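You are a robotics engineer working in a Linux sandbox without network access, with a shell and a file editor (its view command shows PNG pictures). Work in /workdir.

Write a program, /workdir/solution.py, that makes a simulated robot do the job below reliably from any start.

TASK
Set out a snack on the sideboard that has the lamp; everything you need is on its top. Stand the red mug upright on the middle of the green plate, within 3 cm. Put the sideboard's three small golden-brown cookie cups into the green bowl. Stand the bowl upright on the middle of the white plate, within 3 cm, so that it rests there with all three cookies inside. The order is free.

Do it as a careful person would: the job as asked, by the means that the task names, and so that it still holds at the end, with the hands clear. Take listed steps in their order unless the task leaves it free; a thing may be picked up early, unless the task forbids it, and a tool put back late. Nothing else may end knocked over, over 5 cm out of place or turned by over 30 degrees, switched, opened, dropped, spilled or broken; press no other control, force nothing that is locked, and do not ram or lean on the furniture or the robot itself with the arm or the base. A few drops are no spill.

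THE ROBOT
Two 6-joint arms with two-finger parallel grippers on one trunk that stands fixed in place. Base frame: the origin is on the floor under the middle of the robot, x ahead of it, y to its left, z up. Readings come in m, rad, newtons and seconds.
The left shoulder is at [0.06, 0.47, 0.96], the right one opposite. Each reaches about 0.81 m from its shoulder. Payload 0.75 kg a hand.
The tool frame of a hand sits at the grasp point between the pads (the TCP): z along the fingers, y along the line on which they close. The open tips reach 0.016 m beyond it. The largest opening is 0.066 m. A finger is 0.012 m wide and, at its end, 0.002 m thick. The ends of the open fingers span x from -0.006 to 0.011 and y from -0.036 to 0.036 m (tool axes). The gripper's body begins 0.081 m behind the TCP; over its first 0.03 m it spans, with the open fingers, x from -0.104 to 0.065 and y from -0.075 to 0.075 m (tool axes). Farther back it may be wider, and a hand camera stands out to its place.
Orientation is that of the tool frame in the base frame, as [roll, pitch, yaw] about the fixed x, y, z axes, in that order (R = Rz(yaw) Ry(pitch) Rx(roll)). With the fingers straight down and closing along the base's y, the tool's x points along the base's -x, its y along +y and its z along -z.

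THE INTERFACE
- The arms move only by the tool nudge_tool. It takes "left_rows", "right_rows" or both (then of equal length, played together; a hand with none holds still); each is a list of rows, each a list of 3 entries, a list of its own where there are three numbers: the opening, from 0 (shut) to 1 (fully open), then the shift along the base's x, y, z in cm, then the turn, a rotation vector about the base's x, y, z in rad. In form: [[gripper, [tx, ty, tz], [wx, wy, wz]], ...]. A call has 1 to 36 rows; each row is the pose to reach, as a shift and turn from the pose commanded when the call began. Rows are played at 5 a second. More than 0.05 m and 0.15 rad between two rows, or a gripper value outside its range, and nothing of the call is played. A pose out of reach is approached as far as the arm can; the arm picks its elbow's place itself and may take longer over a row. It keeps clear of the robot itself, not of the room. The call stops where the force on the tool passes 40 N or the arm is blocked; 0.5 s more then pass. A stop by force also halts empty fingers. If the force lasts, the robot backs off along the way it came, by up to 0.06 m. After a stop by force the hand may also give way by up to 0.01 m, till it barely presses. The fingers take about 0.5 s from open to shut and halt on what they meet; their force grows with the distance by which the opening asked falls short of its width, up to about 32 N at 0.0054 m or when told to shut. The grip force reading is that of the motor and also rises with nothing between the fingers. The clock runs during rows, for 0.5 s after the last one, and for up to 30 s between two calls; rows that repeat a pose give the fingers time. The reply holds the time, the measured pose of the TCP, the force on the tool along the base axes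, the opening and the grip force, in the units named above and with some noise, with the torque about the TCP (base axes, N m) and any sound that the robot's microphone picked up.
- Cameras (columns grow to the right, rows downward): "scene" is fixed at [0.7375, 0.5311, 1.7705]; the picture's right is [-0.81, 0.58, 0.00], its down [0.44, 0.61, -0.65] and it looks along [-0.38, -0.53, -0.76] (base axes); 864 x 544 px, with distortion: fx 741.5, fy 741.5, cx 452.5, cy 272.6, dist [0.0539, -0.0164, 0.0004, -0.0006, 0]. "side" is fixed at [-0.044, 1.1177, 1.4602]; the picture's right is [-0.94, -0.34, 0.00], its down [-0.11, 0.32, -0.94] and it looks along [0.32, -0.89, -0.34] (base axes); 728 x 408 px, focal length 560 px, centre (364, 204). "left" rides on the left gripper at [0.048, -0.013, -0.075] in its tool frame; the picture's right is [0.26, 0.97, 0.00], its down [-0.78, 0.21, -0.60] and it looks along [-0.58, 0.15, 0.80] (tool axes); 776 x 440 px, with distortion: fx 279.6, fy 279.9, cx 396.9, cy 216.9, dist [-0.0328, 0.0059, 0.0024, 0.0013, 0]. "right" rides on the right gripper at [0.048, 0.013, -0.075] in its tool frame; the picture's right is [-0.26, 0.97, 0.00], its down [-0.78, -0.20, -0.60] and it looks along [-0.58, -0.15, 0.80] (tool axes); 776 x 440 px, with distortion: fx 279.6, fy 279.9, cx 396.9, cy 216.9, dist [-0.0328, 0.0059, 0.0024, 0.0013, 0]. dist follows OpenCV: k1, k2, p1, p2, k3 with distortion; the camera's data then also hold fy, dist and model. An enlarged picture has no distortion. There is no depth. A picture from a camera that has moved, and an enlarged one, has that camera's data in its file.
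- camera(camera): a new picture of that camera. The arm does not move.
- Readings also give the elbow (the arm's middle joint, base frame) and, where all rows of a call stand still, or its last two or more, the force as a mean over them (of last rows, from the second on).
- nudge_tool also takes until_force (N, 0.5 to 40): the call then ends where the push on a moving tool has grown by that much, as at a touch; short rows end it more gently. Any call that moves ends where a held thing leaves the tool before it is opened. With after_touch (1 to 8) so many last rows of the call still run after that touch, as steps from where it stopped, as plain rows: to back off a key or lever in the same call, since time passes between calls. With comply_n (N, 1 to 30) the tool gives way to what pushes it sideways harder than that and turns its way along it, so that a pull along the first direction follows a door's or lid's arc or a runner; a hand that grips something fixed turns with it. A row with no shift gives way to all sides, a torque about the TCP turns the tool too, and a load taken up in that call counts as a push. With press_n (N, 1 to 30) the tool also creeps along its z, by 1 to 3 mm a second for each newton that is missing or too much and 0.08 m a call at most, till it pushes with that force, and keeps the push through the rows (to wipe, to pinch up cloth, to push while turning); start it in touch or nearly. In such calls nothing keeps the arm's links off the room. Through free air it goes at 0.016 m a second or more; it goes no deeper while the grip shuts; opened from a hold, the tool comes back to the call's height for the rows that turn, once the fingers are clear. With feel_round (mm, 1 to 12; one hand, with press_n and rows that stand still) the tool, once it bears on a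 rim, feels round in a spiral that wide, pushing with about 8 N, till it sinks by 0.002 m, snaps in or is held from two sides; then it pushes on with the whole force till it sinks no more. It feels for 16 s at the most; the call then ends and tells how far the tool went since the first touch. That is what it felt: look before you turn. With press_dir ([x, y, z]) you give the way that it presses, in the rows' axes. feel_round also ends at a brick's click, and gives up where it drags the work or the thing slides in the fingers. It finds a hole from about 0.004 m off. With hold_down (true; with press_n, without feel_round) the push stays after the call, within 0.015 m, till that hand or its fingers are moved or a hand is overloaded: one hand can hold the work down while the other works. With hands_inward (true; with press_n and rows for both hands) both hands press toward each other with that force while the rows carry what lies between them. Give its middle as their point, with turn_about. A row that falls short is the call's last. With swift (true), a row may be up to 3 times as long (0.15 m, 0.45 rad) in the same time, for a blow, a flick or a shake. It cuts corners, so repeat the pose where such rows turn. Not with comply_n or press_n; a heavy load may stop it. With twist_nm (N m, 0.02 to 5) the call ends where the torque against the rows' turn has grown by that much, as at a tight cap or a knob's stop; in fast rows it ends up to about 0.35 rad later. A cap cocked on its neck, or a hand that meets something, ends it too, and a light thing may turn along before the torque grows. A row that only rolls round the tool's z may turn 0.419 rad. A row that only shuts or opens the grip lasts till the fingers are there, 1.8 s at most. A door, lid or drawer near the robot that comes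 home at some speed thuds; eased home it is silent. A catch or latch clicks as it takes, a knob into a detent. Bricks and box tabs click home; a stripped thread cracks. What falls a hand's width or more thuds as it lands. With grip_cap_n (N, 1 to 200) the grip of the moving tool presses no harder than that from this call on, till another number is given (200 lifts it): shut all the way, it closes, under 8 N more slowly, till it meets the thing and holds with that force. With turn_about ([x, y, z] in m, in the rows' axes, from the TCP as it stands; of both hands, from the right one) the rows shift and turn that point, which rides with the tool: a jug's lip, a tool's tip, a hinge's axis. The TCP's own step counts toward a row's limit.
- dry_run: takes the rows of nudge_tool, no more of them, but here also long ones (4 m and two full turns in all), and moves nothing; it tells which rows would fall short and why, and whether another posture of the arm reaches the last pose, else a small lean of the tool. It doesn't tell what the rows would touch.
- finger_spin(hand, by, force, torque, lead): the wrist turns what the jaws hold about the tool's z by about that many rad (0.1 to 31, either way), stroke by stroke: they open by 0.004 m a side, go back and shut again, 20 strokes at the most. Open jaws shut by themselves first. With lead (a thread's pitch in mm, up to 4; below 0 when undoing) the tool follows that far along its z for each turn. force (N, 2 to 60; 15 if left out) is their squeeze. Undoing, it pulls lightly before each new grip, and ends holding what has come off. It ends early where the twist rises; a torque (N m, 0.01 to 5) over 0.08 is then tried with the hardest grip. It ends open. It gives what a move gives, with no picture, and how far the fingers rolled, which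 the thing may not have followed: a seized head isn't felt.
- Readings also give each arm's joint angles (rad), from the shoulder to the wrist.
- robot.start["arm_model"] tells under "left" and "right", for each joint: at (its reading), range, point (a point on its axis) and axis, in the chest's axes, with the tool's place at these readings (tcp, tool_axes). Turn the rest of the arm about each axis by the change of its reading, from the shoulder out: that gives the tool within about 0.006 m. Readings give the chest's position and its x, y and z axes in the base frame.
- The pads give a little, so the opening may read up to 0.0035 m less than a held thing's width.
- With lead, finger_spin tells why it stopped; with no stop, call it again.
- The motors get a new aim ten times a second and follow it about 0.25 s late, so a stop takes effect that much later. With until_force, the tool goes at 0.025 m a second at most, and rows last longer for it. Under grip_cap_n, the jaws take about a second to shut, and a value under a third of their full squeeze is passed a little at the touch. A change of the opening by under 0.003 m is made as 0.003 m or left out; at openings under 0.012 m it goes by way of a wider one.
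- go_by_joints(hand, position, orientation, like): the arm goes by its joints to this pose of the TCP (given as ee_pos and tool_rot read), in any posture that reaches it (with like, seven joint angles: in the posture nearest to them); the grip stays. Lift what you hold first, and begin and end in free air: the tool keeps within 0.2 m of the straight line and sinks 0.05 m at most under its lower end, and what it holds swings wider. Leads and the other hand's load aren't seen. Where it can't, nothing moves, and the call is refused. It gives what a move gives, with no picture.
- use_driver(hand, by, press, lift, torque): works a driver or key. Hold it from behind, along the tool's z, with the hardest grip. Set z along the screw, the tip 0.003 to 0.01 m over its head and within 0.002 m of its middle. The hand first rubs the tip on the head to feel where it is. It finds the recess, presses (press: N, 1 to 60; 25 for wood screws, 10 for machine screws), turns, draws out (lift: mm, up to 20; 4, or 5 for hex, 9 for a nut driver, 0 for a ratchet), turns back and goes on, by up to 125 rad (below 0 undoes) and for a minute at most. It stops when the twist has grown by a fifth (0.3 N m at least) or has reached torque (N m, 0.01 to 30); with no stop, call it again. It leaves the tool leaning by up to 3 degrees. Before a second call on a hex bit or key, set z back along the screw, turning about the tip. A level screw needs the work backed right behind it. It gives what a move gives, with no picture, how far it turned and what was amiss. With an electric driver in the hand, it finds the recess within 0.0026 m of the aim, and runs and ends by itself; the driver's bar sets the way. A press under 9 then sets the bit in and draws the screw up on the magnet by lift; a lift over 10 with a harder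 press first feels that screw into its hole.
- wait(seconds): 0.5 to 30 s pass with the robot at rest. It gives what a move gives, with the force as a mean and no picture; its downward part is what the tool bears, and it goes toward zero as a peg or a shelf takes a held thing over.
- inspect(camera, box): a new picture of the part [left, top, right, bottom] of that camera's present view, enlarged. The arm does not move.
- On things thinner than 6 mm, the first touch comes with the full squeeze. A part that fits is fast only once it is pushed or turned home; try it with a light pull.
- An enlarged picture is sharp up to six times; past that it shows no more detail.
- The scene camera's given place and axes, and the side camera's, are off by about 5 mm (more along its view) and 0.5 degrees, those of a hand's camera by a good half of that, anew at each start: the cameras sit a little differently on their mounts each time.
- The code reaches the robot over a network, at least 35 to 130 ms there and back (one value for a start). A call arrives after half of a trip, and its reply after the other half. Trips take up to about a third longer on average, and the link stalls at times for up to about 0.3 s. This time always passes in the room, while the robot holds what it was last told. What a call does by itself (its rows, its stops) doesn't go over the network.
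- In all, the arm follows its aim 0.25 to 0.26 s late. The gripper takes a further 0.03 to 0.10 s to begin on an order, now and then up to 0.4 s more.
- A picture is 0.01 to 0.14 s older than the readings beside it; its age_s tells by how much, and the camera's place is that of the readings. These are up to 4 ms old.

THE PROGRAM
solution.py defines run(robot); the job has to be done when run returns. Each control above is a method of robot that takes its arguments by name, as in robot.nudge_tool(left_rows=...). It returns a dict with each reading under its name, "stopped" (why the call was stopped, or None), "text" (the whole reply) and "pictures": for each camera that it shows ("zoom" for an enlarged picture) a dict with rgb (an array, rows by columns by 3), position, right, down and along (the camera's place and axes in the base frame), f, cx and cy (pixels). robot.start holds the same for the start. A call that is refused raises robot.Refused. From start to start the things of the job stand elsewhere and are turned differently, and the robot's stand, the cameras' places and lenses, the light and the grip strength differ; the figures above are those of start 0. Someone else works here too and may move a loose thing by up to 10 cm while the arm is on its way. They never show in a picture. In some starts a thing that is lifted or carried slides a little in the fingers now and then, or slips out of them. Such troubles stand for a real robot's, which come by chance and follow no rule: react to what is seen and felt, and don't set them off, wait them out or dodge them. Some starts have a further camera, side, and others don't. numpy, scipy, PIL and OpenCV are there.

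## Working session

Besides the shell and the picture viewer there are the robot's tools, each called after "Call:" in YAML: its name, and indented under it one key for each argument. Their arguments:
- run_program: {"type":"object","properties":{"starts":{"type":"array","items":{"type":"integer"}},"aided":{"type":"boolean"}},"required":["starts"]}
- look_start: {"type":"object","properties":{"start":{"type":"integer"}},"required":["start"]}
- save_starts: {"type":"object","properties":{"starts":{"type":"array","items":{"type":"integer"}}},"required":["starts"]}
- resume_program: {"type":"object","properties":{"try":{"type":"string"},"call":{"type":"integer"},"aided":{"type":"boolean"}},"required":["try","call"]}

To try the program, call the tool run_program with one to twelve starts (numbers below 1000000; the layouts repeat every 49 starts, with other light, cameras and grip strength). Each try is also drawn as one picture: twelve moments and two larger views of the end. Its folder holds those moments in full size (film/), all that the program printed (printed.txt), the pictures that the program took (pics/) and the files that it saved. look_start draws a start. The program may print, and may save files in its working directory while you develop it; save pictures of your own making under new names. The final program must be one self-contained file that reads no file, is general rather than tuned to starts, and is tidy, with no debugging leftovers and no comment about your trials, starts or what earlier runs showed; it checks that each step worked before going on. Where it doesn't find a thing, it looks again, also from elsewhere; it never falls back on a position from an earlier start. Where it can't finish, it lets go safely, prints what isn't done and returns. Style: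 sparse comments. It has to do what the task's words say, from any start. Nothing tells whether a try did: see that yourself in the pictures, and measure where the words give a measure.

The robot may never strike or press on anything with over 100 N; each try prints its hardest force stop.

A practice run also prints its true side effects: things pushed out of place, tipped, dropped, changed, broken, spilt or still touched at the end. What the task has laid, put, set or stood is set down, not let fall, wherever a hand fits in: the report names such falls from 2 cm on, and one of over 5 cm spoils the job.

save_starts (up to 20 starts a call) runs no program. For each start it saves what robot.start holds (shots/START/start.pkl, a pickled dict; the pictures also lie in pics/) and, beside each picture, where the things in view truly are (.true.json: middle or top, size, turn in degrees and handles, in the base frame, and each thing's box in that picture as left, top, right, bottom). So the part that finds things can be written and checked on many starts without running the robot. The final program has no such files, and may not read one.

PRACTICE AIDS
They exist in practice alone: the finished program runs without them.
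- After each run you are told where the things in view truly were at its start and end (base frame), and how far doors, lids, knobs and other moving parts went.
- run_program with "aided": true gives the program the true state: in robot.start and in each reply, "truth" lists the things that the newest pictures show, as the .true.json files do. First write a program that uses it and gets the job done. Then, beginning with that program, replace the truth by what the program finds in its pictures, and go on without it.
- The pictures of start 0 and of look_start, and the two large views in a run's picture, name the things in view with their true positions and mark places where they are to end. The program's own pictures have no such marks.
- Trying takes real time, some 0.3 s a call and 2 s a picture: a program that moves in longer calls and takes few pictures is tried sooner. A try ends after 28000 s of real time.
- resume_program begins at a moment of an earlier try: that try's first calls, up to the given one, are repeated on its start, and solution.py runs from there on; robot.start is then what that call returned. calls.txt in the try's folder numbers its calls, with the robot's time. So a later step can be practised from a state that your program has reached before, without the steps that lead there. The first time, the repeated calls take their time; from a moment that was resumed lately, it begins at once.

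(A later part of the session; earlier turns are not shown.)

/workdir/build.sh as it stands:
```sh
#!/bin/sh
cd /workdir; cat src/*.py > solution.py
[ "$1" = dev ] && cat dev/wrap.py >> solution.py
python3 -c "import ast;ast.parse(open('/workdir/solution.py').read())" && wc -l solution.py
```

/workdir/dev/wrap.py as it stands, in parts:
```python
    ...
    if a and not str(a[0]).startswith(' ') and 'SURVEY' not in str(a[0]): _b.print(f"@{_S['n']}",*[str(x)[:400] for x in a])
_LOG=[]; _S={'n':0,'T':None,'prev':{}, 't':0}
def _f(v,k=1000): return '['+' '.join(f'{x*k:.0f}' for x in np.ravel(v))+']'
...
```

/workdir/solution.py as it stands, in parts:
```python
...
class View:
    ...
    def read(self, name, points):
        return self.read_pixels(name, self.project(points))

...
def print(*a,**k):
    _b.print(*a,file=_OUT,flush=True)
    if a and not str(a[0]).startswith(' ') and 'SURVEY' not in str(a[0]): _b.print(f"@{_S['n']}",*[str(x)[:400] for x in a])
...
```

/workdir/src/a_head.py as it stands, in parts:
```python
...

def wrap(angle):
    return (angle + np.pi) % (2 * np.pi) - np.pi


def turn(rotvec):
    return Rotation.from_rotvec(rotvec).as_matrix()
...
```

Call:
run_program:
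  starts: [118,119,120,121,122,123,124,125,126,127,128,129]
  aided: true

```text
start 118: the program ran to its end; ended at 227 s after 156 calls; force stops 0; side effects: none; picture: runs/028_start118/film.png
truly, at the start (base frame, m): mug middle [0.41, -0.233, 0.947], turned -90.0 degrees; side plate middle [0.6, -0.185, 0.91], turned -90.0 degrees; cookie cup middle [0.341, 0.128, 0.92], turned 86.0 degrees; cereal bowl middle [0.389, -0.052, 0.934], turned -65.0 degrees; cookie cup middle [0.468, 0.188, 0.921], turned -116.0 degrees; cookie cup middle [0.389, 0.275, 0.92], turned -97.0 degrees; side plate middle [0.61, 0.02, 0.911], turned -90.0 degrees
truly, at the end (base frame, m): mug middle [0.599, -0.197, 0.954], turned -98.0 degrees; side plate middle [0.6, -0.185, 0.91], turned -90.0 degrees; cookie cup middle [0.606, 0.045, 0.935], turned 55.0 degrees; cereal bowl middle [0.601, 0.028, 0.941], turned -87.0 degrees; cookie cup middle [0.63, 0.012, 0.951], turned -131.0 degrees; cookie cup middle [0.587, 0.003, 0.943], turned 172.0 degrees; side plate middle [0.61, 0.02, 0.911], turned -90.0 degrees; table lamp middle [0.399, 0.602, 1.075], turned -90.0 degrees
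truly, parts that move: right sideboard drawer slides from 0 (shut) to 340 (open) mm: 0 at the start, 0 to 0 on the way, 0 at the end; wide sideboard drawer slides from 0 (shut) to 340 (open) mm: 0 at the start, 0 to 0 on the way, 0 at the end; lamp knob turns from 0 (shut) to 90 (open) degrees: 90 at the start, 90 to 90 on the way, 90 at the end
@156 END 156 calls 224s real 373

start 119: the program ran to its end; ended at 203 s after 146 calls; force stops 0; side effects: none; picture: runs/028_start119/film.png
truly, at the start (base frame, m): mug middle [0.423, -0.083, 0.947], turned -90.0 degrees; side plate middle [0.6, -0.085, 0.91], turned -90.0 degrees; cookie cup middle [0.363, 0.23, 0.92], turned -87.0 degrees; cereal bowl middle [0.43, 0.1, 0.934], turned -90.0 degrees; cookie cup middle [0.438, 0.23, 0.921], turned 78.0 degrees; cookie cup middle [0.365, 0.368, 0.92], turned -122.0 degrees; side plate middle [0.61, 0.12, 0.911], turned -90.0 degrees; table lamp cord middle [0.647, 0.228, 0.913]
truly, at the end (base frame, m): mug middle [0.6, -0.091, 0.954], turned -71.0 degrees; side plate middle [0.6, -0.085, 0.91], turned -90.0 degrees; cookie cup middle [0.593, 0.091, 0.946], turned -159.0 degrees; cereal bowl middle [0.609, 0.115, 0.941], turned -122.0 degrees; cookie cup middle [0.606, 0.134, 0.937], turned 26.0 degrees; cookie cup middle [0.634, 0.101, 0.94], turned -130.0 degrees; side plate middle [0.61, 0.12, 0.911], turned -90.0 degrees; lamp knob middle [0.399, 0.614, 0.985], turned to 90.0 degrees (shut 0.0, open 90.0); table lamp middle [0.399, 0.702, 1.075], turned -90.0 degrees; table lamp cord middle [0.647, 0.228, 0.913]
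truly, parts that move: lamp knob turns from 0 (shut) to 90 (open) degrees: 90 at the start, 90 to 90 on the way, 90 at the end; right sideboard drawer slides from 0 (shut) to 340 (open) mm: 0 at the start, 0 to 0 on the way, 0 at the end; wide sideboard drawer slides from 0 (shut) to 340 (open) mm: 0 at the start, 0 to 0 on the way, 0 at the end
@146 END 146 calls 200s real 349

start 120: the program ran to its end; ended at 214 s after 150 calls; force stops 0; side effects: none; picture: runs/028_start120/film.png
truly, at the start (base frame, m): mug middle [0.366, -0.188, 0.947], turned -90.0 degrees; side plate middle [0.604, -0.203, 0.91], turned 180.0 degrees; cookie cup middle [0.376, 0.165, 0.92], turned -175.0 degrees; cereal bowl middle [0.43, 0.0, 0.934], turned -90.0 degrees; cookie cup middle [0.443, 0.131, 0.921], turned 86.0 degrees; cookie cup middle [0.336, 0.281, 0.92], turned -140.0 degrees; side plate middle [0.61, 0.02, 0.911], turned -90.0 degrees; table lamp cord middle [0.647, 0.128, 0.913]
truly, at the end (base frame, m): mug middle [0.602, -0.209, 0.954], turned -92.0 degrees; side plate middle [0.604, -0.203, 0.91], turned 179.0 degrees; cookie cup middle [0.584, -0.001, 0.945], turned 107.0 degrees; cereal bowl middle [0.603, 0.02, 0.941], turned -118.0 degrees; cookie cup middle [0.604, 0.039, 0.937], turned 46.0 degrees; cookie cup middle [0.633, 0.007, 0.949], turned -144.0 degrees; side plate middle [0.61, 0.02, 0.911], turned -90.0 degrees; lamp knob middle [0.399, 0.514, 0.985], turned to 90.0 degrees (shut 0.0, open 90.0); table lamp middle [0.399, 0.602, 1.075], turned -90.0 degrees
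truly, parts that move: lamp knob turns from 0 (shut) to 90 (open) degrees: 90 at the start, 90 to 90 on the way, 90 at the end; right sideboard drawer slides from 0 (shut) to 340 (open) mm: 0 at the start, 0 to 0 on the way, 0 at the end; wide sideboard drawer slides from 0 (shut) to 340 (open) mm: 0 at the start, 0 to 0 on the way, 0 at the end
@150 END 150 calls 211s real 381

start 121: the program ran to its end; ended at 210 s after 154 calls; force stops 0; side effects: none; picture: runs/028_start121/film.png
truly, at the start (base frame, m): mug middle [0.342, -0.16, 0.947], turned -90.0 degrees; side plate middle [0.55, -0.135, 0.91], turned -90.0 degrees; cookie cup middle [0.298, 0.132, 0.92], turned 108.0 degrees; cereal bowl middle [0.355, 0.001, 0.934], turned 1.0 degrees; cookie cup middle [0.416, 0.292, 0.921], turned -11.0 degrees; cookie cup middle [0.321, 0.345, 0.92], turned -7.0 degrees; side plate middle [0.56, 0.07, 0.911], turned -90.0 degrees; table lamp cord middle [0.597, 0.178, 0.913]
truly, at the end (base frame, m): mug middle [0.548, -0.144, 0.954], turned -91.0 degrees; side plate middle [0.55, -0.135, 0.91], turned -90.0 degrees; cookie cup middle [0.542, 0.068, 0.935], turned 171.0 degrees; cereal bowl middle [0.56, 0.069, 0.941], turned 68.0 degrees; cookie cup middle [0.584, 0.052, 0.947], turned -22.0 degrees; cookie cup middle [0.572, 0.099, 0.948], turned 83.0 degrees; side plate middle [0.56, 0.07, 0.911], turned -90.0 degrees; lamp knob middle [0.349, 0.564, 0.985], turned to 90.0 degrees (shut 0.0, open 90.0); table lamp middle [0.349, 0.652, 1.075], turned -90.0 degrees; table lamp cord middle [0.597, 0.178, 0.913]
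truly, parts that move: lamp knob turns from 0 (shut) to 90 (open) degrees: 90 at the start, 90 to 90 on the way, 90 at the end; right sideboard drawer slides from 0 (shut) to 340 (open) mm: 0 at the start, 0 to 0 on the way, 0 at the end; wide sideboard drawer slides from 0 (shut) to 340 (open) mm: 0 at the start, 0 to 0 on the way, 0 at the end
@154 END 154 calls 207s real 380

start 122: the program ran to its end; ended at 210 s after 153 calls; force stops 0; side effects: none; picture: runs/028_start122/film.png
truly, at the start (base frame, m): mug middle [0.313, -0.198, 0.947], turned -90.0 degrees; side plate middle [0.55, -0.135, 0.91], turned -90.0 degrees; cookie cup middle [0.343, 0.173, 0.92], turned -6.0 degrees; cereal bowl middle [0.342, 0.023, 0.934], turned -164.0 degrees; cookie cup middle [0.417, 0.223, 0.921], turned -55.0 degrees; cookie cup middle [0.355, 0.301, 0.92], turned 88.0 degrees; side plate middle [0.56, 0.07, 0.911], turned -90.0 degrees; table lamp cord middle [0.597, 0.178, 0.913]; lamp knob middle [0.349, 0.564, 0.985], turned to 90.0 degrees (shut 0.0, open 90.0)
truly, at the end (base frame, m): mug middle [0.55, -0.146, 0.954], turned -101.0 degrees; side plate middle [0.55, -0.135, 0.91], turned -90.0 degrees; cookie cup middle [0.54, 0.069, 0.935], turned 51.0 degrees; cereal bowl middle [0.558, 0.069, 0.941], turned -98.0 degrees; cookie cup middle [0.581, 0.051, 0.947], turned -52.0 degrees; cookie cup middle [0.572, 0.097, 0.948], turned 177.0 degrees; side plate middle [0.56, 0.07, 0.911], turned -90.0 degrees; lamp knob middle [0.349, 0.564, 0.985], turned to 90.0 degrees (shut 0.0, open 90.0); table lamp middle [0.349, 0.652, 1.075], turned -90.0 degrees; table lamp cord middle [0.597, 0.178, 0.913]
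truly, parts that move: lamp knob turns from 0 (shut) to 90 (open) degrees: 90 at the start, 90 to 90 on the way, 90 at the end; right sideboard drawer slides from 0 (shut) to 340 (open) mm: 0 at the start, 0 to 0 on the way, 0 at the end
@153 END 153 calls 207s real 368

start 123: the program ran to its end; ended at 201 s after 149 calls; force stops 0; side effects: none; picture: runs/028_start123/film.png
truly, at the start (base frame, m): mug middle [0.389, -0.247, 0.947], turned -90.0 degrees; side plate middle [0.6, -0.185, 0.91], turned -90.0 degrees; cookie cup middle [0.347, 0.115, 0.92], turned 178.0 degrees; cereal bowl middle [0.391, -0.033, 0.934], turned 109.0 degrees; cookie cup middle [0.427, 0.116, 0.921], turned -163.0 degrees; cookie cup middle [0.346, 0.217, 0.92], turned 92.0 degrees; side plate middle [0.61, 0.02, 0.911], turned -90.0 degrees; table lamp cord middle [0.647, 0.128, 0.913]
truly, at the end (base frame, m): mug middle [0.6, -0.195, 0.954], turned -73.0 degrees; side plate middle [0.6, -0.185, 0.91], turned -90.0 degrees; cookie cup middle [0.584, 0.028, 0.935], turned -142.0 degrees; cereal bowl middle [0.602, 0.027, 0.941], turned 152.0 degrees; cookie cup middle [0.622, 0.05, 0.948], turned -105.0 degrees; cookie cup middle [0.62, 0.003, 0.946], turned 70.0 degrees; side plate middle [0.61, 0.02, 0.911], turned -90.0 degrees; lamp knob middle [0.399, 0.514, 0.985], turned to 90.0 degrees (shut 0.0, open 90.0); table lamp middle [0.399, 0.602, 1.075], turned -90.0 degrees
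truly, parts that move: lamp knob turns from 0 (shut) to 90 (open) degrees: 90 at the start, 90 to 90 on the way, 90 at the end; right sideboard drawer slides from 0 (shut) to 340 (open) mm: 0 at the start, 0 to 0 on the way, 0 at the end; wide sideboard drawer slides from 0 (shut) to 340 (open) mm: 0 at the start, 0 to 0 on the way, 0 at the end
@149 END 149 calls 198s real 361

start 124: the program ran to its end; ended at 235 s after 165 calls; force stops 0; side effects: none; picture: runs/028_start124/film.png
truly, at the start (base frame, m): mug middle [0.317, -0.181, 0.947], turned -90.0 degrees; side plate middle [0.55, -0.135, 0.91], turned -90.0 degrees; cookie cup middle [0.285, 0.198, 0.92], turned 68.0 degrees; cereal bowl middle [0.327, 0.013, 0.934], turned 93.0 degrees; cookie cup middle [0.398, 0.253, 0.921], turned 160.0 degrees; cookie cup middle [0.306, 0.377, 0.92], turned 122.0 degrees; side plate middle [0.56, 0.07, 0.911], turned -90.0 degrees; table lamp cord middle [0.597, 0.178, 0.913]; lamp knob middle [0.349, 0.564, 0.985], turned to 90.0 degrees (shut 0.0, open 90.0)
truly, at the end (base frame, m): mug middle [0.549, -0.138, 0.954], turned -88.0 degrees; side plate middle [0.55, -0.135, 0.91], turned -90.0 degrees; cookie cup middle [0.542, 0.062, 0.935], turned 121.0 degrees; cereal bowl middle [0.559, 0.068, 0.941], turned 164.0 degrees; cookie cup middle [0.585, 0.05, 0.948], turned 171.0 degrees; cookie cup middle [0.571, 0.096, 0.946], turned -151.0 degrees; side plate middle [0.56, 0.07, 0.911], turned -90.0 degrees; lamp knob middle [0.349, 0.564, 0.985], turned to 90.0 degrees (shut 0.0, open 90.0); table lamp middle [0.349, 0.652, 1.075], turned -90.0 degrees; table lamp cord middle [0.597, 0.178, 0.913]
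truly, parts that move: lamp knob turns from 0 (shut) to 90 (open) degrees: 90 at the start, 90 to 90 on the way, 90 at the end; right sideboard drawer slides from 0 (shut) to 340 (open) mm: 0 at the start, 0 to 0 on the way, 0 at the end; wide sideboard drawer slides from 0 (shut) to 340 (open) mm: 0 at the start, 0 to 0 on the way, 0 at the end
@165 END 165 calls 232s real 392

start 125: the program ran to its end; ended at 208 s after 154 calls; force stops 0; side effects: none; picture: runs/028_start125/film.png
truly, at the start (base frame, m): mug middle [0.292, -0.169, 0.947], turned -90.0 degrees; side plate middle [0.55, -0.135, 0.91], turned -90.0 degrees; cookie cup middle [0.338, 0.172, 0.92], turned 73.0 degrees; cereal bowl middle [0.347, 0.02, 0.934], turned -101.0 degrees; cookie cup middle [0.412, 0.228, 0.921], turned -117.0 degrees; cookie cup middle [0.31, 0.245, 0.92], turned -111.0 degrees; side plate middle [0.56, 0.07, 0.911], turned -90.0 degrees; table lamp cord middle [0.597, 0.178, 0.913]; lamp knob middle [0.349, 0.564, 0.985], turned to 90.0 degrees (shut 0.0, open 90.0)
truly, at the end (base frame, m): mug middle [0.55, -0.145, 0.954], turned -103.0 degrees; side plate middle [0.55, -0.135, 0.91], turned -90.0 degrees; cookie cup middle [0.547, 0.065, 0.935], turned 120.0 degrees; cereal bowl middle [0.563, 0.073, 0.941], turned -40.0 degrees; cookie cup middle [0.583, 0.092, 0.946], turned -34.0 degrees; cookie cup middle [0.584, 0.046, 0.951], turned -127.0 degrees; side plate middle [0.56, 0.07, 0.911], turned -90.0 degrees; table lamp middle [0.349, 0.652, 1.075], turned -90.0 degrees; table lamp cord middle [0.597, 0.178, 0.913]
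truly, parts that move: lamp knob turns from 0 (shut) to 90 (open) degrees: 90 at the start, 90 to 90 on the way, 90 at the end; right sideboard drawer slides from 0 (shut) to 340 (open) mm: 0 at the start, 0 to 0 on the way, 0 at the end; wide sideboard drawer slides from 0 (shut) to 340 (open) mm: 0 at the start, 0 to 0 on the way, 0 at the end
@154 END 154 calls 205s real 350

start 126: the program ran to its end; ended at 214 s after 146 calls; force stops 0; side effects: none; picture: runs/028_start126/film.png
truly, at the start (base frame, m): mug middle [0.43, -0.245, 0.947], turned -90.0 degrees; side plate middle [0.6, -0.185, 0.91], turned -90.0 degrees; cookie cup middle [0.344, 0.119, 0.92], turned -165.0 degrees; cereal bowl middle [0.43, 0.0, 0.934], turned -90.0 degrees; cookie cup middle [0.451, 0.116, 0.921], turned 87.0 degrees; cookie cup middle [0.337, 0.242, 0.92], turned 37.0 degrees; side plate middle [0.61, 0.02, 0.911], turned -90.0 degrees; table lamp cord middle [0.647, 0.128, 0.913]
truly, at the end (base frame, m): mug middle [0.597, -0.19, 0.954], turned -90.0 degrees; side plate middle [0.6, -0.185, 0.91], turned -90.0 degrees; cookie cup middle [0.588, -0.001, 0.944], turned 110.0 degrees; cereal bowl middle [0.604, 0.022, 0.941], turned -125.0 degrees; cookie cup middle [0.61, 0.039, 0.936], turned 50.0 degrees; cookie cup middle [0.632, 0.003, 0.95], turned 45.0 degrees; side plate middle [0.61, 0.02, 0.911], turned -90.0 degrees; lamp knob middle [0.399, 0.514, 0.985], turned to 90.0 degrees (shut 0.0, open 90.0); table lamp middle [0.399, 0.602, 1.075], turned -90.0 degrees
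truly, parts that move: lamp knob turns from 0 (shut) to 90 (open) degrees: 90 at the start, 90 to 90 on the way, 90 at the end; right sideboard drawer slides from 0 (shut) to 340 (open) mm: 0 at the start, 0 to 0 on the way, 0 at the end; wide sideboard drawer slides from 0 (shut) to 340 (open) mm: 0 at the start, 0 to 0 on the way, 0 at the end
@146 END 146 calls 210s real 374

start 127: the program ran to its end; ended at 210 s after 150 calls; force stops 0; side effects: none; picture: runs/028_start127/film.png
truly, at the start (base frame, m): mug middle [0.355, -0.052, 0.947], turned -90.0 degrees; side plate middle [0.6, -0.085, 0.91], turned -90.0 degrees; cookie cup middle [0.344, 0.222, 0.92], turned -117.0 degrees; cereal bowl middle [0.43, 0.1, 0.934], turned -90.0 degrees; cookie cup middle [0.437, 0.214, 0.921], turned -1.0 degrees; cookie cup middle [0.388, 0.361, 0.92], turned -142.0 degrees; side plate middle [0.61, 0.12, 0.911], turned -90.0 degrees; table lamp cord middle [0.647, 0.228, 0.913]; lamp knob middle [0.399, 0.614, 0.985], turned to 90.0 degrees (shut 0.0, open 90.0)
truly, at the end (base frame, m): mug middle [0.595, -0.094, 0.954], turned -101.0 degrees; side plate middle [0.6, -0.085, 0.91], turned -90.0 degrees; cookie cup middle [0.633, 0.105, 0.946], turned -101.0 degrees; cereal bowl middle [0.608, 0.118, 0.941], turned -29.0 degrees; cookie cup middle [0.588, 0.113, 0.937], turned 97.0 degrees; cookie cup middle [0.615, 0.147, 0.946], turned -53.0 degrees; side plate middle [0.61, 0.12, 0.911], turned -90.0 degrees; lamp knob middle [0.399, 0.614, 0.985], turned to 90.0 degrees (shut 0.0, open 90.0); table lamp middle [0.399, 0.702, 1.075], turned -90.0 degrees; table lamp cord middle [0.647, 0.228, 0.913]
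truly, parts that move: lamp knob turns from 0 (shut) to 90 (open) degrees: 90 at the start, 90 to 90 on the way, 90 at the end; right sideboard drawer slides from 0 (shut) to 340 (open) mm: 0 at the start, 0 to 0 on the way, 0 at the end; wide sideboard drawer slides from 0 (shut) to 340 (open) mm: 0 at the start, 0 to 0 on the way, 0 at the end
@150 END 150 calls 207s real 355

start 128: the program ran to its end; ended at 203 s after 153 calls; force stops 0; side effects: none; picture: runs/028_start128/film.png
truly, at the start (base frame, m): mug middle [0.37, -0.217, 0.947], turned -90.0 degrees; side plate middle [0.6, -0.185, 0.91], turned -90.0 degrees; cookie cup middle [0.338, 0.113, 0.92], turned -134.0 degrees; cereal bowl middle [0.389, -0.022, 0.934], turned -172.0 degrees; cookie cup middle [0.466, 0.22, 0.921], turned 176.0 degrees; cookie cup middle [0.363, 0.241, 0.92], turned -162.0 degrees; side plate middle [0.61, 0.02, 0.911], turned -90.0 degrees; lamp knob middle [0.399, 0.514, 0.985], turned to 90.0 degrees (shut 0.0, open 90.0)
truly, at the end (base frame, m): mug middle [0.584, -0.192, 0.954], turned -98.0 degrees; side plate middle [0.6, -0.185, 0.91], turned -90.0 degrees; cookie cup middle [0.59, 0.02, 0.935], turned -71.0 degrees; cereal bowl middle [0.608, 0.02, 0.941], turned -118.0 degrees; cookie cup middle [0.629, 0.0, 0.947], turned 165.0 degrees; cookie cup middle [0.625, 0.044, 0.941], turned -110.0 degrees; side plate middle [0.61, 0.02, 0.911], turned -90.0 degrees; lamp knob middle [0.399, 0.514, 0.985], turned to 90.0 degrees (shut 0.0, open 90.0); table lamp middle [0.399, 0.602, 1.075], turned -90.0 degrees
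truly, parts that move: lamp knob turns from 0 (shut) to 90 (open) degrees: 90 at the start, 90 to 90 on the way, 90 at the end; right sideboard drawer slides from 0 (shut) to 340 (open) mm: 0 at the start, 0 to 0 on the way, 0 at the end; wide sideboard drawer slides from 0 (shut) to 340 (open) mm: 0 at the start, 0 to 0 on the way, 0 at the end
@153 END 153 calls 201s real 349

start 129: the program ran to its end; ended at 218 s after 155 calls; force stops 0; side effects: none; picture: runs/028_start129/film.png
truly, at the start (base frame, m): mug middle [0.336, -0.142, 0.947], turned -90.0 degrees; side plate middle [0.55, -0.135, 0.91], turned -90.0 degrees; cookie cup middle [0.338, 0.174, 0.92], turned -164.0 degrees; cereal bowl middle [0.38, 0.05, 0.934], turned -90.0 degrees; cookie cup middle [0.417, 0.243, 0.921], turned 74.0 degrees; cookie cup middle [0.344, 0.276, 0.92], turned 176.0 degrees; side plate middle [0.56, 0.07, 0.911], turned -90.0 degrees; table lamp cord middle [0.597, 0.178, 0.913]; lamp knob middle [0.349, 0.564, 0.985], turned to 90.0 degrees (shut 0.0, open 90.0)
truly, at the end (base frame, m): mug middle [0.546, -0.146, 0.954], turned -109.0 degrees; side plate middle [0.55, -0.135, 0.91], turned -90.0 degrees; cookie cup middle [0.556, 0.081, 0.935], turned 159.0 degrees; cereal bowl middle [0.556, 0.063, 0.941], turned -117.0 degrees; cookie cup middle [0.545, 0.036, 0.945], turned -23.0 degrees; cookie cup middle [0.586, 0.052, 0.949], turned -175.0 degrees; side plate middle [0.559, 0.07, 0.911], turned -90.0 degrees; lamp knob middle [0.349, 0.564, 0.985], turned to 90.0 degrees (shut 0.0, open 90.0); table lamp middle [0.349, 0.652, 1.075], turned -90.0 degrees; table lamp cord middle [0.597, 0.178, 0.913]
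truly, parts that move: lamp knob turns from 0 (shut) to 90 (open) degrees: 90 at the start, 90 to 90 on the way, 90 at the end; right sideboard drawer slides from 0 (shut) to 340 (open) mm: 0 at the start, 0 to 0 on the way, 0 at the end; wide sideboard drawer slides from 0 (shut) to 340 (open) mm: 0 at the start, 0 to 0 on the way, 0 at the end
@155 END 155 calls 215s real 360
```

```bash
cd /workdir && python3 dev/score.py 028 | cut -c1-75; cp -r src dev/src_028; ./build.sh && python3 - <<'E'
import ast,re,collections
s=open('/workdir/solution.py').read(); t=ast.parse(s)
words=collections.Counter(re.findall(r'[A-Za-z_]\w*',s))
defs=set()
for n in ast.walk(t):
    if isinstance(n,(ast.FunctionDef,ast.ClassDef)): defs.add(n.name)
    if isinstance(n,ast.Name) and isinstance(n.ctx,ast.Store): defs.add(n.id)
    if isinstance(n,ast.Attribute) and isinstance(n.ctx,ast.Store): defs.add(n.attr)
print('once only:',[d for d in defs if words[d]<2])
for f in ast.walk(t):
    if isinstance(f,ast.FunctionDef):
        loads={n.id for n in ast.walk(f) if isinstance(n,ast.Name) and isinstance(n.ctx,ast.Load)}
        st={n.id for n in ast.walk(f) if isinstance(n,ast.Name) and isinstance(n.ctx,ast.Store)}|{a.arg for a in f.args.args}
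        u=st-loads-{'_','self'}
        if u: print(f.name,u)
attrs_l={n.attr for n in ast.walk(t) if isinstance(n,ast.Attribute) and isinstance(n.ctx,ast.Load)}
print('attrs never read',{n.attr for n in ast.walk(t) if isinstance(n,ast.Attribute) and isinstance(n.ctx,ast.Store)}-attrs_l)
E
grep -nE "truth|open\(|pickle|print\(|#" solution.py | cut -c1-140; for f in pale blue light green red gold glow finger; do echo $f $(grep -c "\"$f\"" solution.py); done
```

```text
028_start118 mug 12 t0 axis 7 | cereal bowl 12 t1 | cookies 18/-6 33/10 29/
028_start119 mug 6 t0 axis 13 | cereal bowl 5 t1 | cookies 29/5 19/-4 29/-1
028_start120 mug 6 t0 axis 13 | cereal bowl 7 t1 | cookies 28/4 19/-4 33/8
028_start121 mug 9 t0 axis 10 | cereal bowl 1 t1 | cookies 18/-6 29/6 32/7
028_start122 mug 11 t0 axis 9 | cereal bowl 2 t1 | cookies 18/-6 29/6 31/7
028_start123 mug 10 t0 axis 10 | cereal bowl 11 t1 | cookies 18/-6 30/7 30/
028_start124 mug 3 t0 axis 16 | cereal bowl 2 t1 | cookies 18/-6 32/7 30/5
028_start125 mug 10 t0 axis 9 | cereal bowl 4 t1 | cookies 18/-6 28/5 34/10
028_start126 mug 6 t0 axis 14 | cereal bowl 6 t1 | cookies 28/3 18/-5 34/9
028_start127 mug 10 t0 axis 10 | cereal bowl 3 t1 | cookies 28/5 21/-4 30/5
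028_start128 mug 17 t0 axis 18 | cereal bowl 2 t1 | cookies 18/-6 29/6 29/0
028_start129 mug 12 t0 axis 7 | cereal bowl 8 t1 | cookies 18/-6 29/4 32/8
1117 solution.py
once only: ['wrap', 'run']
attrs never read set()
11:TOP = 0.9  # height of the sideboard
12:AREA = np.array([[0.24, -0.42], [0.80, 0.58]])  # the part of the top that is searched
14:PLATE_HUMP = [0.01, 0.04, 0.155, 0.18], [PLATE_FLOOR, 0.019, 0.019, 0.0]  # to be cleared, by distance from its middle
15:COOKIE_SPOTS = 170  # spots of the 4 mm grid that a cookie in the bowl covers, seen from straight above
20:MUG_LIP = 0.0367, 0.038  # inner and outer radius of the pink band round its opening
22:                   [0.068, 0.055], [0.061, 0.065], [0.052, 0.073]])  # from the mug's axis, below its rim
24:# kind: radius of the edge that is seen, its height, the picture feature that falls across it, outer radius
34:# A finger in tool axes, y counted outward from its pad: the outline near its tip, and its two bulky parts.
44:STRETCH = 0.57  # farthest that the wrist is taken from the shoulder
46:PAD = np.array([0.003, 0.0, 0.0])  # middle of the pads, tool axes
47:GIVE = np.array([0.006, 0.0069, 0.0055])  # rad that waist, shoulder and elbow trail for each N m
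49:DRAG = np.array([[-0.65, 0.65], [-2.1, 3.7], [-1.5, 1.8]])  # N m read while a joint slides forward, backward
96:# ---------------------------------------------------------------- seeing
243:        self.scene = None  # its rim as the scene camera alone placed it
310:    view.maps["red"] = np.maximum(view.feature("glow"), 4.0)  # sets the lip off from the fingers and from shade
465:# ---------------------------------------------------------------- moving
498:        self.gripped = self.hanging = None  # what it holds, in tool axes: as it was taken, and as last seen
718:# ---------------------------------------------------------------- the job
759:    # ------------------------------------------------------------ looking
888:    # ------------------------------------------------------------ handling
1020:        # A plate that the last survey found again after such a miss is only hidden by the arm.
1051:    # ------------------------------------------------------------ the plan
1092:                print(f"Looking again: {trouble}.")
1110:                print(f"Not done: {wording}.")
pale 6
blue 2
light 6
green 12
red 11
gold 3
glow 4
finger 3
```

```bash
cd /workdir && python3 - <<'E'
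p='src/a_head.py'; s=open(p).read()
a='''def wrap(angle):
    return (angle + np.pi) % (2 * np.pi) - np.pi


'''
assert a in s; open(p,'w').write(s.replace(a,''))
w=open('dev/wrap.py').read(); open('dev/wrap.py','w').write(w.replace("_LOG=[];","wrap=lambda a:(a+np.pi)%(2*np.pi)-np.pi\n_LOG=[];",1))
E
./build.sh && grep -c "wrap" solution.py; tail -8 solution.py; md5sum solution.py
```

```text
1113 solution.py
0
                print(f"Not done: {wording}.")


def run(robot):
    job = Job(robot)
    for goal in 2 * list(GOALS):
        job.pursue(goal)
    job.finish()
e64963fb32d3da3da19d5bcef4e89241  solution.py
```

Call:
run_program:
  starts: [130,131,132,40,41,42,43,44,45,46,47,48]
  aided: false

```text
start 130: the program ran to its end; ended at 212 s after 150 calls; force stops 0; side effects: none; picture: runs/029_start130/film.png
truly, at the start (base frame, m): mug middle [0.343, -0.162, 0.947], turned -90.0 degrees; side plate middle [0.55, -0.135, 0.91], turned -90.0 degrees; cookie cup middle [0.32, 0.17, 0.92], turned -90.0 degrees; cereal bowl middle [0.323, 0.0, 0.934], turned -175.0 degrees; cookie cup middle [0.409, 0.228, 0.921], turned -95.0 degrees; cookie cup middle [0.314, 0.234, 0.92], turned 175.0 degrees; side plate middle [0.56, 0.07, 0.911], turned -90.0 degrees; table lamp cord middle [0.597, 0.178, 0.913]
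truly, at the end (base frame, m): mug middle [0.551, -0.145, 0.954], turned -89.0 degrees; side plate middle [0.55, -0.135, 0.91], turned -90.0 degrees; cookie cup middle [0.543, 0.058, 0.935], turned -15.0 degrees; cereal bowl middle [0.559, 0.064, 0.941], turned -104.0 degrees; cookie cup middle [0.581, 0.04, 0.95], turned -106.0 degrees; cookie cup middle [0.578, 0.085, 0.945], turned -101.0 degrees; side plate middle [0.56, 0.07, 0.911], turned -90.0 degrees; lamp knob middle [0.349, 0.564, 0.985], turned to 90.0 degrees (shut 0.0, open 90.0); table lamp middle [0.349, 0.652, 1.075], turned -90.0 degrees; table lamp cord middle [0.597, 0.178, 0.913]
truly, parts that move: lamp knob turns from 0 (shut) to 90 (open) degrees: 90 at the start, 90 to 90 on the way, 90 at the end; right sideboard drawer slides from 0 (shut) to 340 (open) mm: 0 at the start, 0 to 0 on the way, 0 at the end

start 131: the program ran to its end; ended at 236 s after 168 calls; force stops 0; side effects: none; picture: runs/029_start131/film.png
truly, at the start (base frame, m): mug middle [0.382, -0.202, 0.947], turned -90.0 degrees; side plate middle [0.6, -0.185, 0.91], turned -90.0 degrees; cookie cup middle [0.378, 0.109, 0.92], turned 34.0 degrees; cereal bowl middle [0.371, -0.036, 0.934], turned -173.0 degrees; cookie cup middle [0.427, 0.202, 0.921], turned 71.0 degrees; cookie cup middle [0.384, 0.282, 0.92], turned -73.0 degrees; side plate middle [0.61, 0.02, 0.911], turned -90.0 degrees; table lamp cord middle [0.647, 0.128, 0.913]
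truly, at the end (base frame, m): mug middle [0.599, -0.186, 0.954], turned -82.0 degrees; side plate middle [0.6, -0.185, 0.91], turned -90.0 degrees; cookie cup middle [0.612, 0.041, 0.935], turned -17.0 degrees; cereal bowl middle [0.606, 0.024, 0.941], turned 152.0 degrees; cookie cup middle [0.587, 0.003, 0.945], turned -22.0 degrees; cookie cup middle [0.634, 0.004, 0.95], turned -77.0 degrees; side plate middle [0.61, 0.02, 0.911], turned -90.0 degrees; table lamp middle [0.399, 0.602, 1.075], turned -90.0 degrees
truly, parts that move: right sideboard drawer slides from 0 (shut) to 340 (open) mm: 0 at the start, 0 to 0 on the way, 0 at the end; wide sideboard drawer slides from 0 (shut) to 340 (open) mm: 0 at the start, 0 to 0 on the way, 0 at the end; lamp knob turns from 0 (shut) to 90 (open) degrees: 90 at the start, 90 to 90 on the way, 90 at the end
Looking again: the cookie is not where it was.

start 132: the program ran to its end; ended at 223 s after 162 calls; force stops 0; side effects: none; picture: runs/029_start132/film.png
truly, at the start (base frame, m): mug middle [0.305, -0.161, 0.947], turned -90.0 degrees; side plate middle [0.55, -0.135, 0.91], turned -90.0 degrees; cookie cup middle [0.29, 0.176, 0.92], turned 133.0 degrees; cereal bowl middle [0.38, 0.05, 0.934], turned -90.0 degrees; cookie cup middle [0.373, 0.17, 0.921], turned -99.0 degrees; cookie cup middle [0.292, 0.331, 0.92], turned -170.0 degrees; side plate middle [0.56, 0.07, 0.911], turned -90.0 degrees; table lamp cord middle [0.597, 0.178, 0.913]; lamp knob middle [0.349, 0.564, 0.985], turned to 90.0 degrees (shut 0.0, open 90.0)
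truly, at the end (base frame, m): mug middle [0.553, -0.133, 0.954], turned -102.0 degrees; side plate middle [0.55, -0.135, 0.91], turned -90.0 degrees; cookie cup middle [0.583, 0.05, 0.948], turned 172.0 degrees; cereal bowl middle [0.559, 0.069, 0.941], turned -29.0 degrees; cookie cup middle [0.542, 0.066, 0.936], turned -27.0 degrees; cookie cup middle [0.574, 0.096, 0.948], turned -74.0 degrees; side plate middle [0.56, 0.07, 0.911], turned -90.0 degrees; lamp knob middle [0.349, 0.564, 0.985], turned to 90.0 degrees (shut 0.0, open 90.0); table lamp middle [0.349, 0.652, 1.075], turned -90.0 degrees; table lamp cord middle [0.597, 0.178, 0.913]
truly, parts that move: lamp knob turns from 0 (shut) to 90 (open) degrees: 90 at the start, 90 to 90 on the way, 90 at the end; right sideboard drawer slides from 0 (shut) to 340 (open) mm: 0 at the start, 0 to 0 on the way, 0 at the end; wide sideboard drawer slides from 0 (shut) to 340 (open) mm: 0 at the start, 0 to 0 on the way, 0 at the end

start 40: the program ran to its end; ended at 202 s after 152 calls; force stops 0; side effects: none; picture: runs/029_start40/film.png
truly, at the start (base frame, m): mug middle [0.339, -0.131, 0.947], turned -90.0 degrees; side plate middle [0.55, -0.135, 0.91], turned -90.0 degrees; cookie cup middle [0.291, 0.177, 0.92], turned -138.0 degrees; cereal bowl middle [0.38, 0.05, 0.934], turned -90.0 degrees; cookie cup middle [0.39, 0.178, 0.921], turned 178.0 degrees; cookie cup middle [0.349, 0.302, 0.92], turned 160.0 degrees; side plate middle [0.56, 0.07, 0.911], turned -90.0 degrees; lamp knob middle [0.349, 0.564, 0.985], turned to 90.0 degrees (shut 0.0, open 90.0); table lamp cord middle [0.597, 0.178, 0.913]; right sideboard drawer middle [0.472, 0.016, 0.761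], slid to 0.0 (shut 0.0, open 0.34)
truly, at the end (base frame, m): mug middle [0.545, -0.147, 0.954], turned -111.0 degrees; side plate middle [0.55, -0.135, 0.91], turned -90.0 degrees; cookie cup middle [0.54, 0.042, 0.945], turned 147.0 degrees; cereal bowl middle [0.554, 0.067, 0.941], turned -117.0 degrees; cookie cup middle [0.554, 0.085, 0.936], turned 148.0 degrees; cookie cup middle [0.583, 0.054, 0.949], turned 161.0 degrees; side plate middle [0.56, 0.07, 0.911], turned -90.0 degrees; lamp knob middle [0.349, 0.564, 0.985], turned to 90.0 degrees (shut 0.0, open 90.0); table lamp middle [0.349, 0.652, 1.075], turned -90.0 degrees; table lamp cord middle [0.597, 0.178, 0.913]
truly, parts that move: lamp knob turns from 0 (shut) to 90 (open) degrees: 90 at the start, 90 to 90 on the way, 90 at the end; right sideboard drawer slides from 0 (shut) to 340 (open) mm: 0 at the start, 0 to 0 on the way, 0 at the end

start 41: the program ran to its end; ended at 211 s after 157 calls; force stops 0; side effects: none; picture: runs/029_start41/film.png
truly, at the start (base frame, m): mug middle [0.371, -0.153, 0.947], turned -90.0 degrees; side plate middle [0.604, -0.203, 0.91], turned -91.0 degrees; cookie cup middle [0.332, 0.143, 0.92], turned -9.0 degrees; cereal bowl middle [0.43, 0.0, 0.934], turned -90.0 degrees; cookie cup middle [0.439, 0.234, 0.921], turned 95.0 degrees; cookie cup middle [0.365, 0.304, 0.92], turned 21.0 degrees; side plate middle [0.61, 0.02, 0.911], turned -90.0 degrees
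truly, at the end (base frame, m): mug middle [0.602, -0.209, 0.954], turned -109.0 degrees; side plate middle [0.604, -0.203, 0.91], turned -91.0 degrees; cookie cup middle [0.585, 0.033, 0.935], turned 44.0 degrees; cereal bowl middle [0.603, 0.033, 0.941], turned -33.0 degrees; cookie cup middle [0.624, 0.011, 0.948], turned 101.0 degrees; cookie cup middle [0.621, 0.059, 0.947], turned 106.0 degrees; side plate middle [0.61, 0.02, 0.911], turned -90.0 degrees; table lamp middle [0.399, 0.602, 1.075], turned -90.0 degrees
truly, parts that move: right sideboard drawer slides from 0 (shut) to 340 (open) mm: 0 at the start, 0 to 0 on the way, 0 at the end; wide sideboard drawer slides from 0 (shut) to 340 (open) mm: 0 at the start, 0 to 0 on the way, 0 at the end; lamp knob turns from 0 (shut) to 90 (open) degrees: 90 at the start, 90 to 90 on the way, 90 at the end

start 42: the program ran to its end; ended at 206 s after 154 calls; force stops 0; side effects: none; picture: runs/029_start42/film.png
truly, at the start (base frame, m): mug middle [0.306, -0.152, 0.947], turned -90.0 degrees; side plate middle [0.55, -0.135, 0.91], turned -90.0 degrees; cookie cup middle [0.284, 0.269, 0.92], turned -174.0 degrees; cereal bowl middle [0.341, 0.043, 0.934], turned 163.0 degrees; cookie cup middle [0.417, 0.222, 0.921], turned 101.0 degrees; cookie cup middle [0.334, 0.192, 0.92], turned -158.0 degrees; side plate middle [0.56, 0.07, 0.911], turned -90.0 degrees; table lamp cord middle [0.597, 0.178, 0.913]; lamp knob middle [0.349, 0.564, 0.985], turned to 90.0 degrees (shut 0.0, open 90.0)
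truly, at the end (base frame, m): mug middle [0.548, -0.144, 0.954], turned -107.0 degrees; side plate middle [0.55, -0.135, 0.91], turned -90.0 degrees; cookie cup middle [0.575, 0.032, 0.95], turned 164.0 degrees; cereal bowl middle [0.558, 0.062, 0.941], turned -142.0 degrees; cookie cup middle [0.579, 0.077, 0.945], turned 168.0 degrees; cookie cup middle [0.541, 0.056, 0.934], turned -107.0 degrees; side plate middle [0.56, 0.07, 0.911], turned -90.0 degrees; lamp knob middle [0.349, 0.564, 0.985], turned to 90.0 degrees (shut 0.0, open 90.0); table lamp middle [0.349, 0.652, 1.075], turned -90.0 degrees; table lamp cord middle [0.597, 0.178, 0.913]
truly, parts that move: lamp knob turns from 0 (shut) to 90 (open) degrees: 90 at the start, 90 to 90 on the way, 90 at the end; right sideboard drawer slides from 0 (shut) to 340 (open) mm: 0 at the start, 0 to 0 on the way, 0 at the end; wide sideboard drawer slides from 0 (shut) to 340 (open) mm: 0 at the start, 0 to 0 on the way, 0 at the end

start 43: the program ran to its end; ended at 201 s after 154 calls; force stops 0; side effects: none; picture: runs/029_start43/film.png
truly, at the start (base frame, m): mug middle [0.389, -0.189, 0.947], turned -90.0 degrees; side plate middle [0.55, -0.135, 0.91], turned -90.0 degrees; cookie cup middle [0.3, 0.181, 0.92], turned 36.0 degrees; cereal bowl middle [0.38, 0.05, 0.934], turned -90.0 degrees; cookie cup middle [0.317, 0.29, 0.921], turned 42.0 degrees; cookie cup middle [0.34, 0.38, 0.92], turned 13.0 degrees; side plate middle [0.56, 0.07, 0.911], turned -90.0 degrees; lamp knob middle [0.349, 0.564, 0.985], turned to 90.0 degrees (shut 0.0, open 90.0); table lamp cord middle [0.597, 0.178, 0.913]
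truly, at the end (base frame, m): mug middle [0.548, -0.146, 0.954], turned -96.0 degrees; side plate middle [0.55, -0.135, 0.91], turned -90.0 degrees; cookie cup middle [0.539, 0.059, 0.935], turned 79.0 degrees; cereal bowl middle [0.557, 0.06, 0.941], turned -46.0 degrees; cookie cup middle [0.579, 0.075, 0.946], turned 103.0 degrees; cookie cup middle [0.57, 0.031, 0.948], turned -25.0 degrees; side plate middle [0.56, 0.07, 0.911], turned -90.0 degrees; lamp knob middle [0.349, 0.564, 0.985], turned to 90.0 degrees (shut 0.0, open 90.0); table lamp middle [0.349, 0.652, 1.075], turned -90.0 degrees; table lamp cord middle [0.597, 0.178, 0.913]
truly, parts that move: lamp knob turns from 0 (shut) to 90 (open) degrees: 90 at the start, 90 to 90 on the way, 90 at the end; right sideboard drawer slides from 0 (shut) to 340 (open) mm: 0 at the start, 0 to 0 on the way, 0 at the end; wide sideboard drawer slides from 0 (shut) to 340 (open) mm: 0 at the start, 0 to 0 on the way, 0 at the end

start 44: the program ran to its end; ended at 227 s after 157 calls; force stops 0; side effects: none; picture: runs/029_start44/film.png
truly, at the start (base frame, m): mug middle [0.424, -0.06, 0.947], turned -90.0 degrees; side plate middle [0.6, -0.085, 0.91], turned -90.0 degrees; cookie cup middle [0.376, 0.222, 0.92], turned 85.0 degrees; cereal bowl middle [0.43, 0.1, 0.934], turned -90.0 degrees; cookie cup middle [0.471, 0.278, 0.921], turned 65.0 degrees; cookie cup middle [0.376, 0.439, 0.92], turned 141.0 degrees; side plate middle [0.61, 0.12, 0.911], turned -90.0 degrees; lamp knob middle [0.399, 0.614, 0.985], turned to 90.0 degrees (shut 0.0, open 90.0); table lamp cord middle [0.647, 0.228, 0.913]; table lamp middle [0.399, 0.702, 1.075], turned -90.0 degrees
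truly, at the end (base frame, m): mug middle [0.594, -0.088, 0.954], turned -71.0 degrees; side plate middle [0.6, -0.085, 0.91], turned -90.0 degrees; cookie cup middle [0.588, 0.115, 0.935], turned 139.0 degrees; cereal bowl middle [0.606, 0.113, 0.941], turned -35.0 degrees; cookie cup middle [0.627, 0.094, 0.947], turned 61.0 degrees; cookie cup middle [0.622, 0.14, 0.949], turned -149.0 degrees; side plate middle [0.61, 0.12, 0.911], turned -90.0 degrees; lamp knob middle [0.399, 0.614, 0.985], turned to 90.0 degrees (shut 0.0, open 90.0); table lamp middle [0.399, 0.702, 1.075], turned -90.0 degrees; table lamp cord middle [0.647, 0.228, 0.913]
truly, parts that move: lamp knob turns from 0 (shut) to 90 (open) degrees: 90 at the start, 90 to 90 on the way, 90 at the end; right sideboard drawer slides from 0 (shut) to 340 (open) mm: 0 at the start, 0 to 0 on the way, 0 at the end; wide sideboard drawer slides from 0 (shut) to 340 (open) mm: 0 at the start, 0 to 0 on the way, 0 at the end

start 45: the program ran to its end; ended at 233 s after 181 calls; force stops 0; side effects: none; picture: runs/029_start45/film.png
truly, at the start (base frame, m): mug middle [0.321, -0.138, 0.947], turned -90.0 degrees; side plate middle [0.542, -0.161, 0.91], turned 90.0 degrees; cookie cup middle [0.297, 0.173, 0.92], turned -56.0 degrees; cereal bowl middle [0.346, 0.031, 0.934], turned -1.0 degrees; cookie cup middle [0.356, 0.3, 0.921], turned 21.0 degrees; cookie cup middle [0.341, 0.382, 0.92], turned 115.0 degrees; side plate middle [0.56, 0.07, 0.911], turned -90.0 degrees; lamp knob middle [0.349, 0.564, 0.985], turned to 90.0 degrees (shut 0.0, open 90.0); table lamp cord middle [0.597, 0.178, 0.913]
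truly, at the end (base frame, m): mug middle [0.54, -0.176, 0.954], turned -102.0 degrees; side plate middle [0.542, -0.161, 0.91], turned 90.0 degrees; cookie cup middle [0.543, 0.062, 0.935], turned -6.0 degrees; cereal bowl middle [0.558, 0.071, 0.941], turned 54.0 degrees; cookie cup middle [0.579, 0.087, 0.945], turned 83.0 degrees; cookie cup middle [0.581, 0.044, 0.951], turned 78.0 degrees; side plate middle [0.56, 0.07, 0.911], turned -90.0 degrees; lamp knob middle [0.349, 0.564, 0.985], turned to 90.0 degrees (shut 0.0, open 90.0); table lamp middle [0.349, 0.652, 1.075], turned -90.0 degrees; table lamp cord middle [0.597, 0.178, 0.913]
truly, parts that move: lamp knob turns from 0 (shut) to 90 (open) degrees: 90 at the start, 90 to 90 on the way, 90 at the end; right sideboard drawer slides from 0 (shut) to 340 (open) mm: 0 at the start, 0 to 0 on the way, 0 at the end
Looking again: the bowl slid in the fingers.

start 46: the program ran to its end; ended at 233 s after 174 calls; force stops 0; side effects: none; picture: runs/029_start46/film.png
truly, at the start (base frame, m): mug middle [0.295, -0.139, 0.947], turned -90.0 degrees; side plate middle [0.552, -0.149, 0.91], turned 88.0 degrees; cookie cup middle [0.298, 0.178, 0.92], turned -135.0 degrees; cereal bowl middle [0.328, 0.033, 0.934], turned 13.0 degrees; cookie cup middle [0.406, 0.319, 0.921], turned 88.0 degrees; cookie cup middle [0.316, 0.33, 0.92], turned -70.0 degrees; side plate middle [0.56, 0.07, 0.911], turned -90.0 degrees; table lamp cord middle [0.597, 0.178, 0.913]; lamp knob middle [0.349, 0.564, 0.985], turned to 90.0 degrees (shut 0.0, open 90.0)
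truly, at the end (base frame, m): mug middle [0.548, -0.16, 0.954], turned -111.0 degrees; side plate middle [0.552, -0.149, 0.91], turned 88.0 degrees; cookie cup middle [0.552, 0.081, 0.935], turned 176.0 degrees; cereal bowl middle [0.558, 0.064, 0.941], turned -8.0 degrees; cookie cup middle [0.585, 0.052, 0.947], turned 91.0 degrees; cookie cup middle [0.539, 0.04, 0.946], turned -159.0 degrees; side plate middle [0.559, 0.07, 0.911], turned -90.0 degrees; lamp knob middle [0.349, 0.564, 0.985], turned to 90.0 degrees (shut 0.0, open 90.0); table lamp middle [0.349, 0.652, 1.075], turned -90.0 degrees; table lamp cord middle [0.597, 0.178, 0.913]
truly, parts that move: lamp knob turns from 0 (shut) to 90 (open) degrees: 90 at the start, 90 to 90 on the way, 90 at the end; right sideboard drawer slides from 0 (shut) to 340 (open) mm: 0 at the start, 0 to 0 on the way, 0 at the end; wide sideboard drawer slides from 0 (shut) to 340 (open) mm: 0 at the start, 0 to 0 on the way, 0 at the end
Looking again: the cookie is not where it was.

start 47: the program ran to its end; ended at 192 s after 146 calls; force stops 0; side effects: none; picture: runs/029_start47/film.png
truly, at the start (base frame, m): mug middle [0.385, -0.183, 0.947], turned -90.0 degrees; side plate middle [0.6, -0.185, 0.91], turned -90.0 degrees; cookie cup middle [0.345, 0.129, 0.92], turned 85.0 degrees; cereal bowl middle [0.43, 0.0, 0.934], turned -90.0 degrees; cookie cup middle [0.439, 0.127, 0.921], turned -64.0 degrees; cookie cup middle [0.389, 0.209, 0.92], turned -5.0 degrees; side plate middle [0.61, 0.02, 0.911], turned -90.0 degrees; table lamp cord middle [0.647, 0.128, 0.913]
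truly, at the end (base frame, m): mug middle [0.596, -0.191, 0.954], turned -90.0 degrees; side plate middle [0.6, -0.185, 0.91], turned -90.0 degrees; cookie cup middle [0.624, 0.051, 0.946], turned 166.0 degrees; cereal bowl middle [0.605, 0.029, 0.941], turned -40.0 degrees; cookie cup middle [0.587, 0.025, 0.936], turned -16.0 degrees; cookie cup middle [0.628, 0.006, 0.949], turned -9.0 degrees; side plate middle [0.61, 0.02, 0.911], turned -90.0 degrees; lamp knob middle [0.399, 0.514, 0.985], turned to 90.0 degrees (shut 0.0, open 90.0); table lamp middle [0.399, 0.602, 1.075], turned -90.0 degrees
truly, parts that move: lamp knob turns from 0 (shut) to 90 (open) degrees: 90 at the start, 90 to 90 on the way, 90 at the end; right sideboard drawer slides from 0 (shut) to 340 (open) mm: 0 at the start, 0 to 0 on the way, 0 at the end; wide sideboard drawer slides from 0 (shut) to 340 (open) mm: 0 at the start, 0 to 0 on the way, 0 at the end

start 48: the program ran to its end; ended at 217 s after 161 calls; force stops 0; side effects: none; picture: runs/029_start48/film.png
truly, at the start (base frame, m): mug middle [0.365, -0.147, 0.947], turned -90.0 degrees; side plate middle [0.55, -0.135, 0.91], turned -90.0 degrees; cookie cup middle [0.289, 0.2, 0.92], turned 127.0 degrees; cereal bowl middle [0.346, 0.031, 0.934], turned -164.0 degrees; cookie cup middle [0.392, 0.239, 0.921], turned 121.0 degrees; cookie cup middle [0.283, 0.348, 0.92], turned -90.0 degrees; side plate middle [0.56, 0.07, 0.911], turned -90.0 degrees; lamp knob middle [0.349, 0.564, 0.985], turned to 90.0 degrees (shut 0.0, open 90.0); table lamp cord middle [0.597, 0.178, 0.913]
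truly, at the end (base frame, m): mug middle [0.546, -0.147, 0.954], turned -104.0 degrees; side plate middle [0.55, -0.135, 0.91], turned -90.0 degrees; cookie cup middle [0.54, 0.069, 0.935], turned -178.0 degrees; cereal bowl middle [0.557, 0.073, 0.941], turned -96.0 degrees; cookie cup middle [0.582, 0.056, 0.947], turned 119.0 degrees; cookie cup middle [0.571, 0.099, 0.945], turned 27.0 degrees; side plate middle [0.56, 0.07, 0.911], turned -90.0 degrees; lamp knob middle [0.349, 0.564, 0.985], turned to 90.0 degrees (shut 0.0, open 90.0); table lamp middle [0.349, 0.652, 1.075], turned -90.0 degrees; table lamp cord middle [0.597, 0.178, 0.913]
truly, parts that move: lamp knob turns from 0 (shut) to 90 (open) degrees: 90 at the start, 90 to 90 on the way, 90 at the end; right sideboard drawer slides from 0 (shut) to 340 (open) mm: 0 at the start, 0 to 0 on the way, 0 at the end; wide sideboard drawer slides from 0 (shut) to 340 (open) mm: 0 at the start, 0 to 0 on the way, 0 at the end
```

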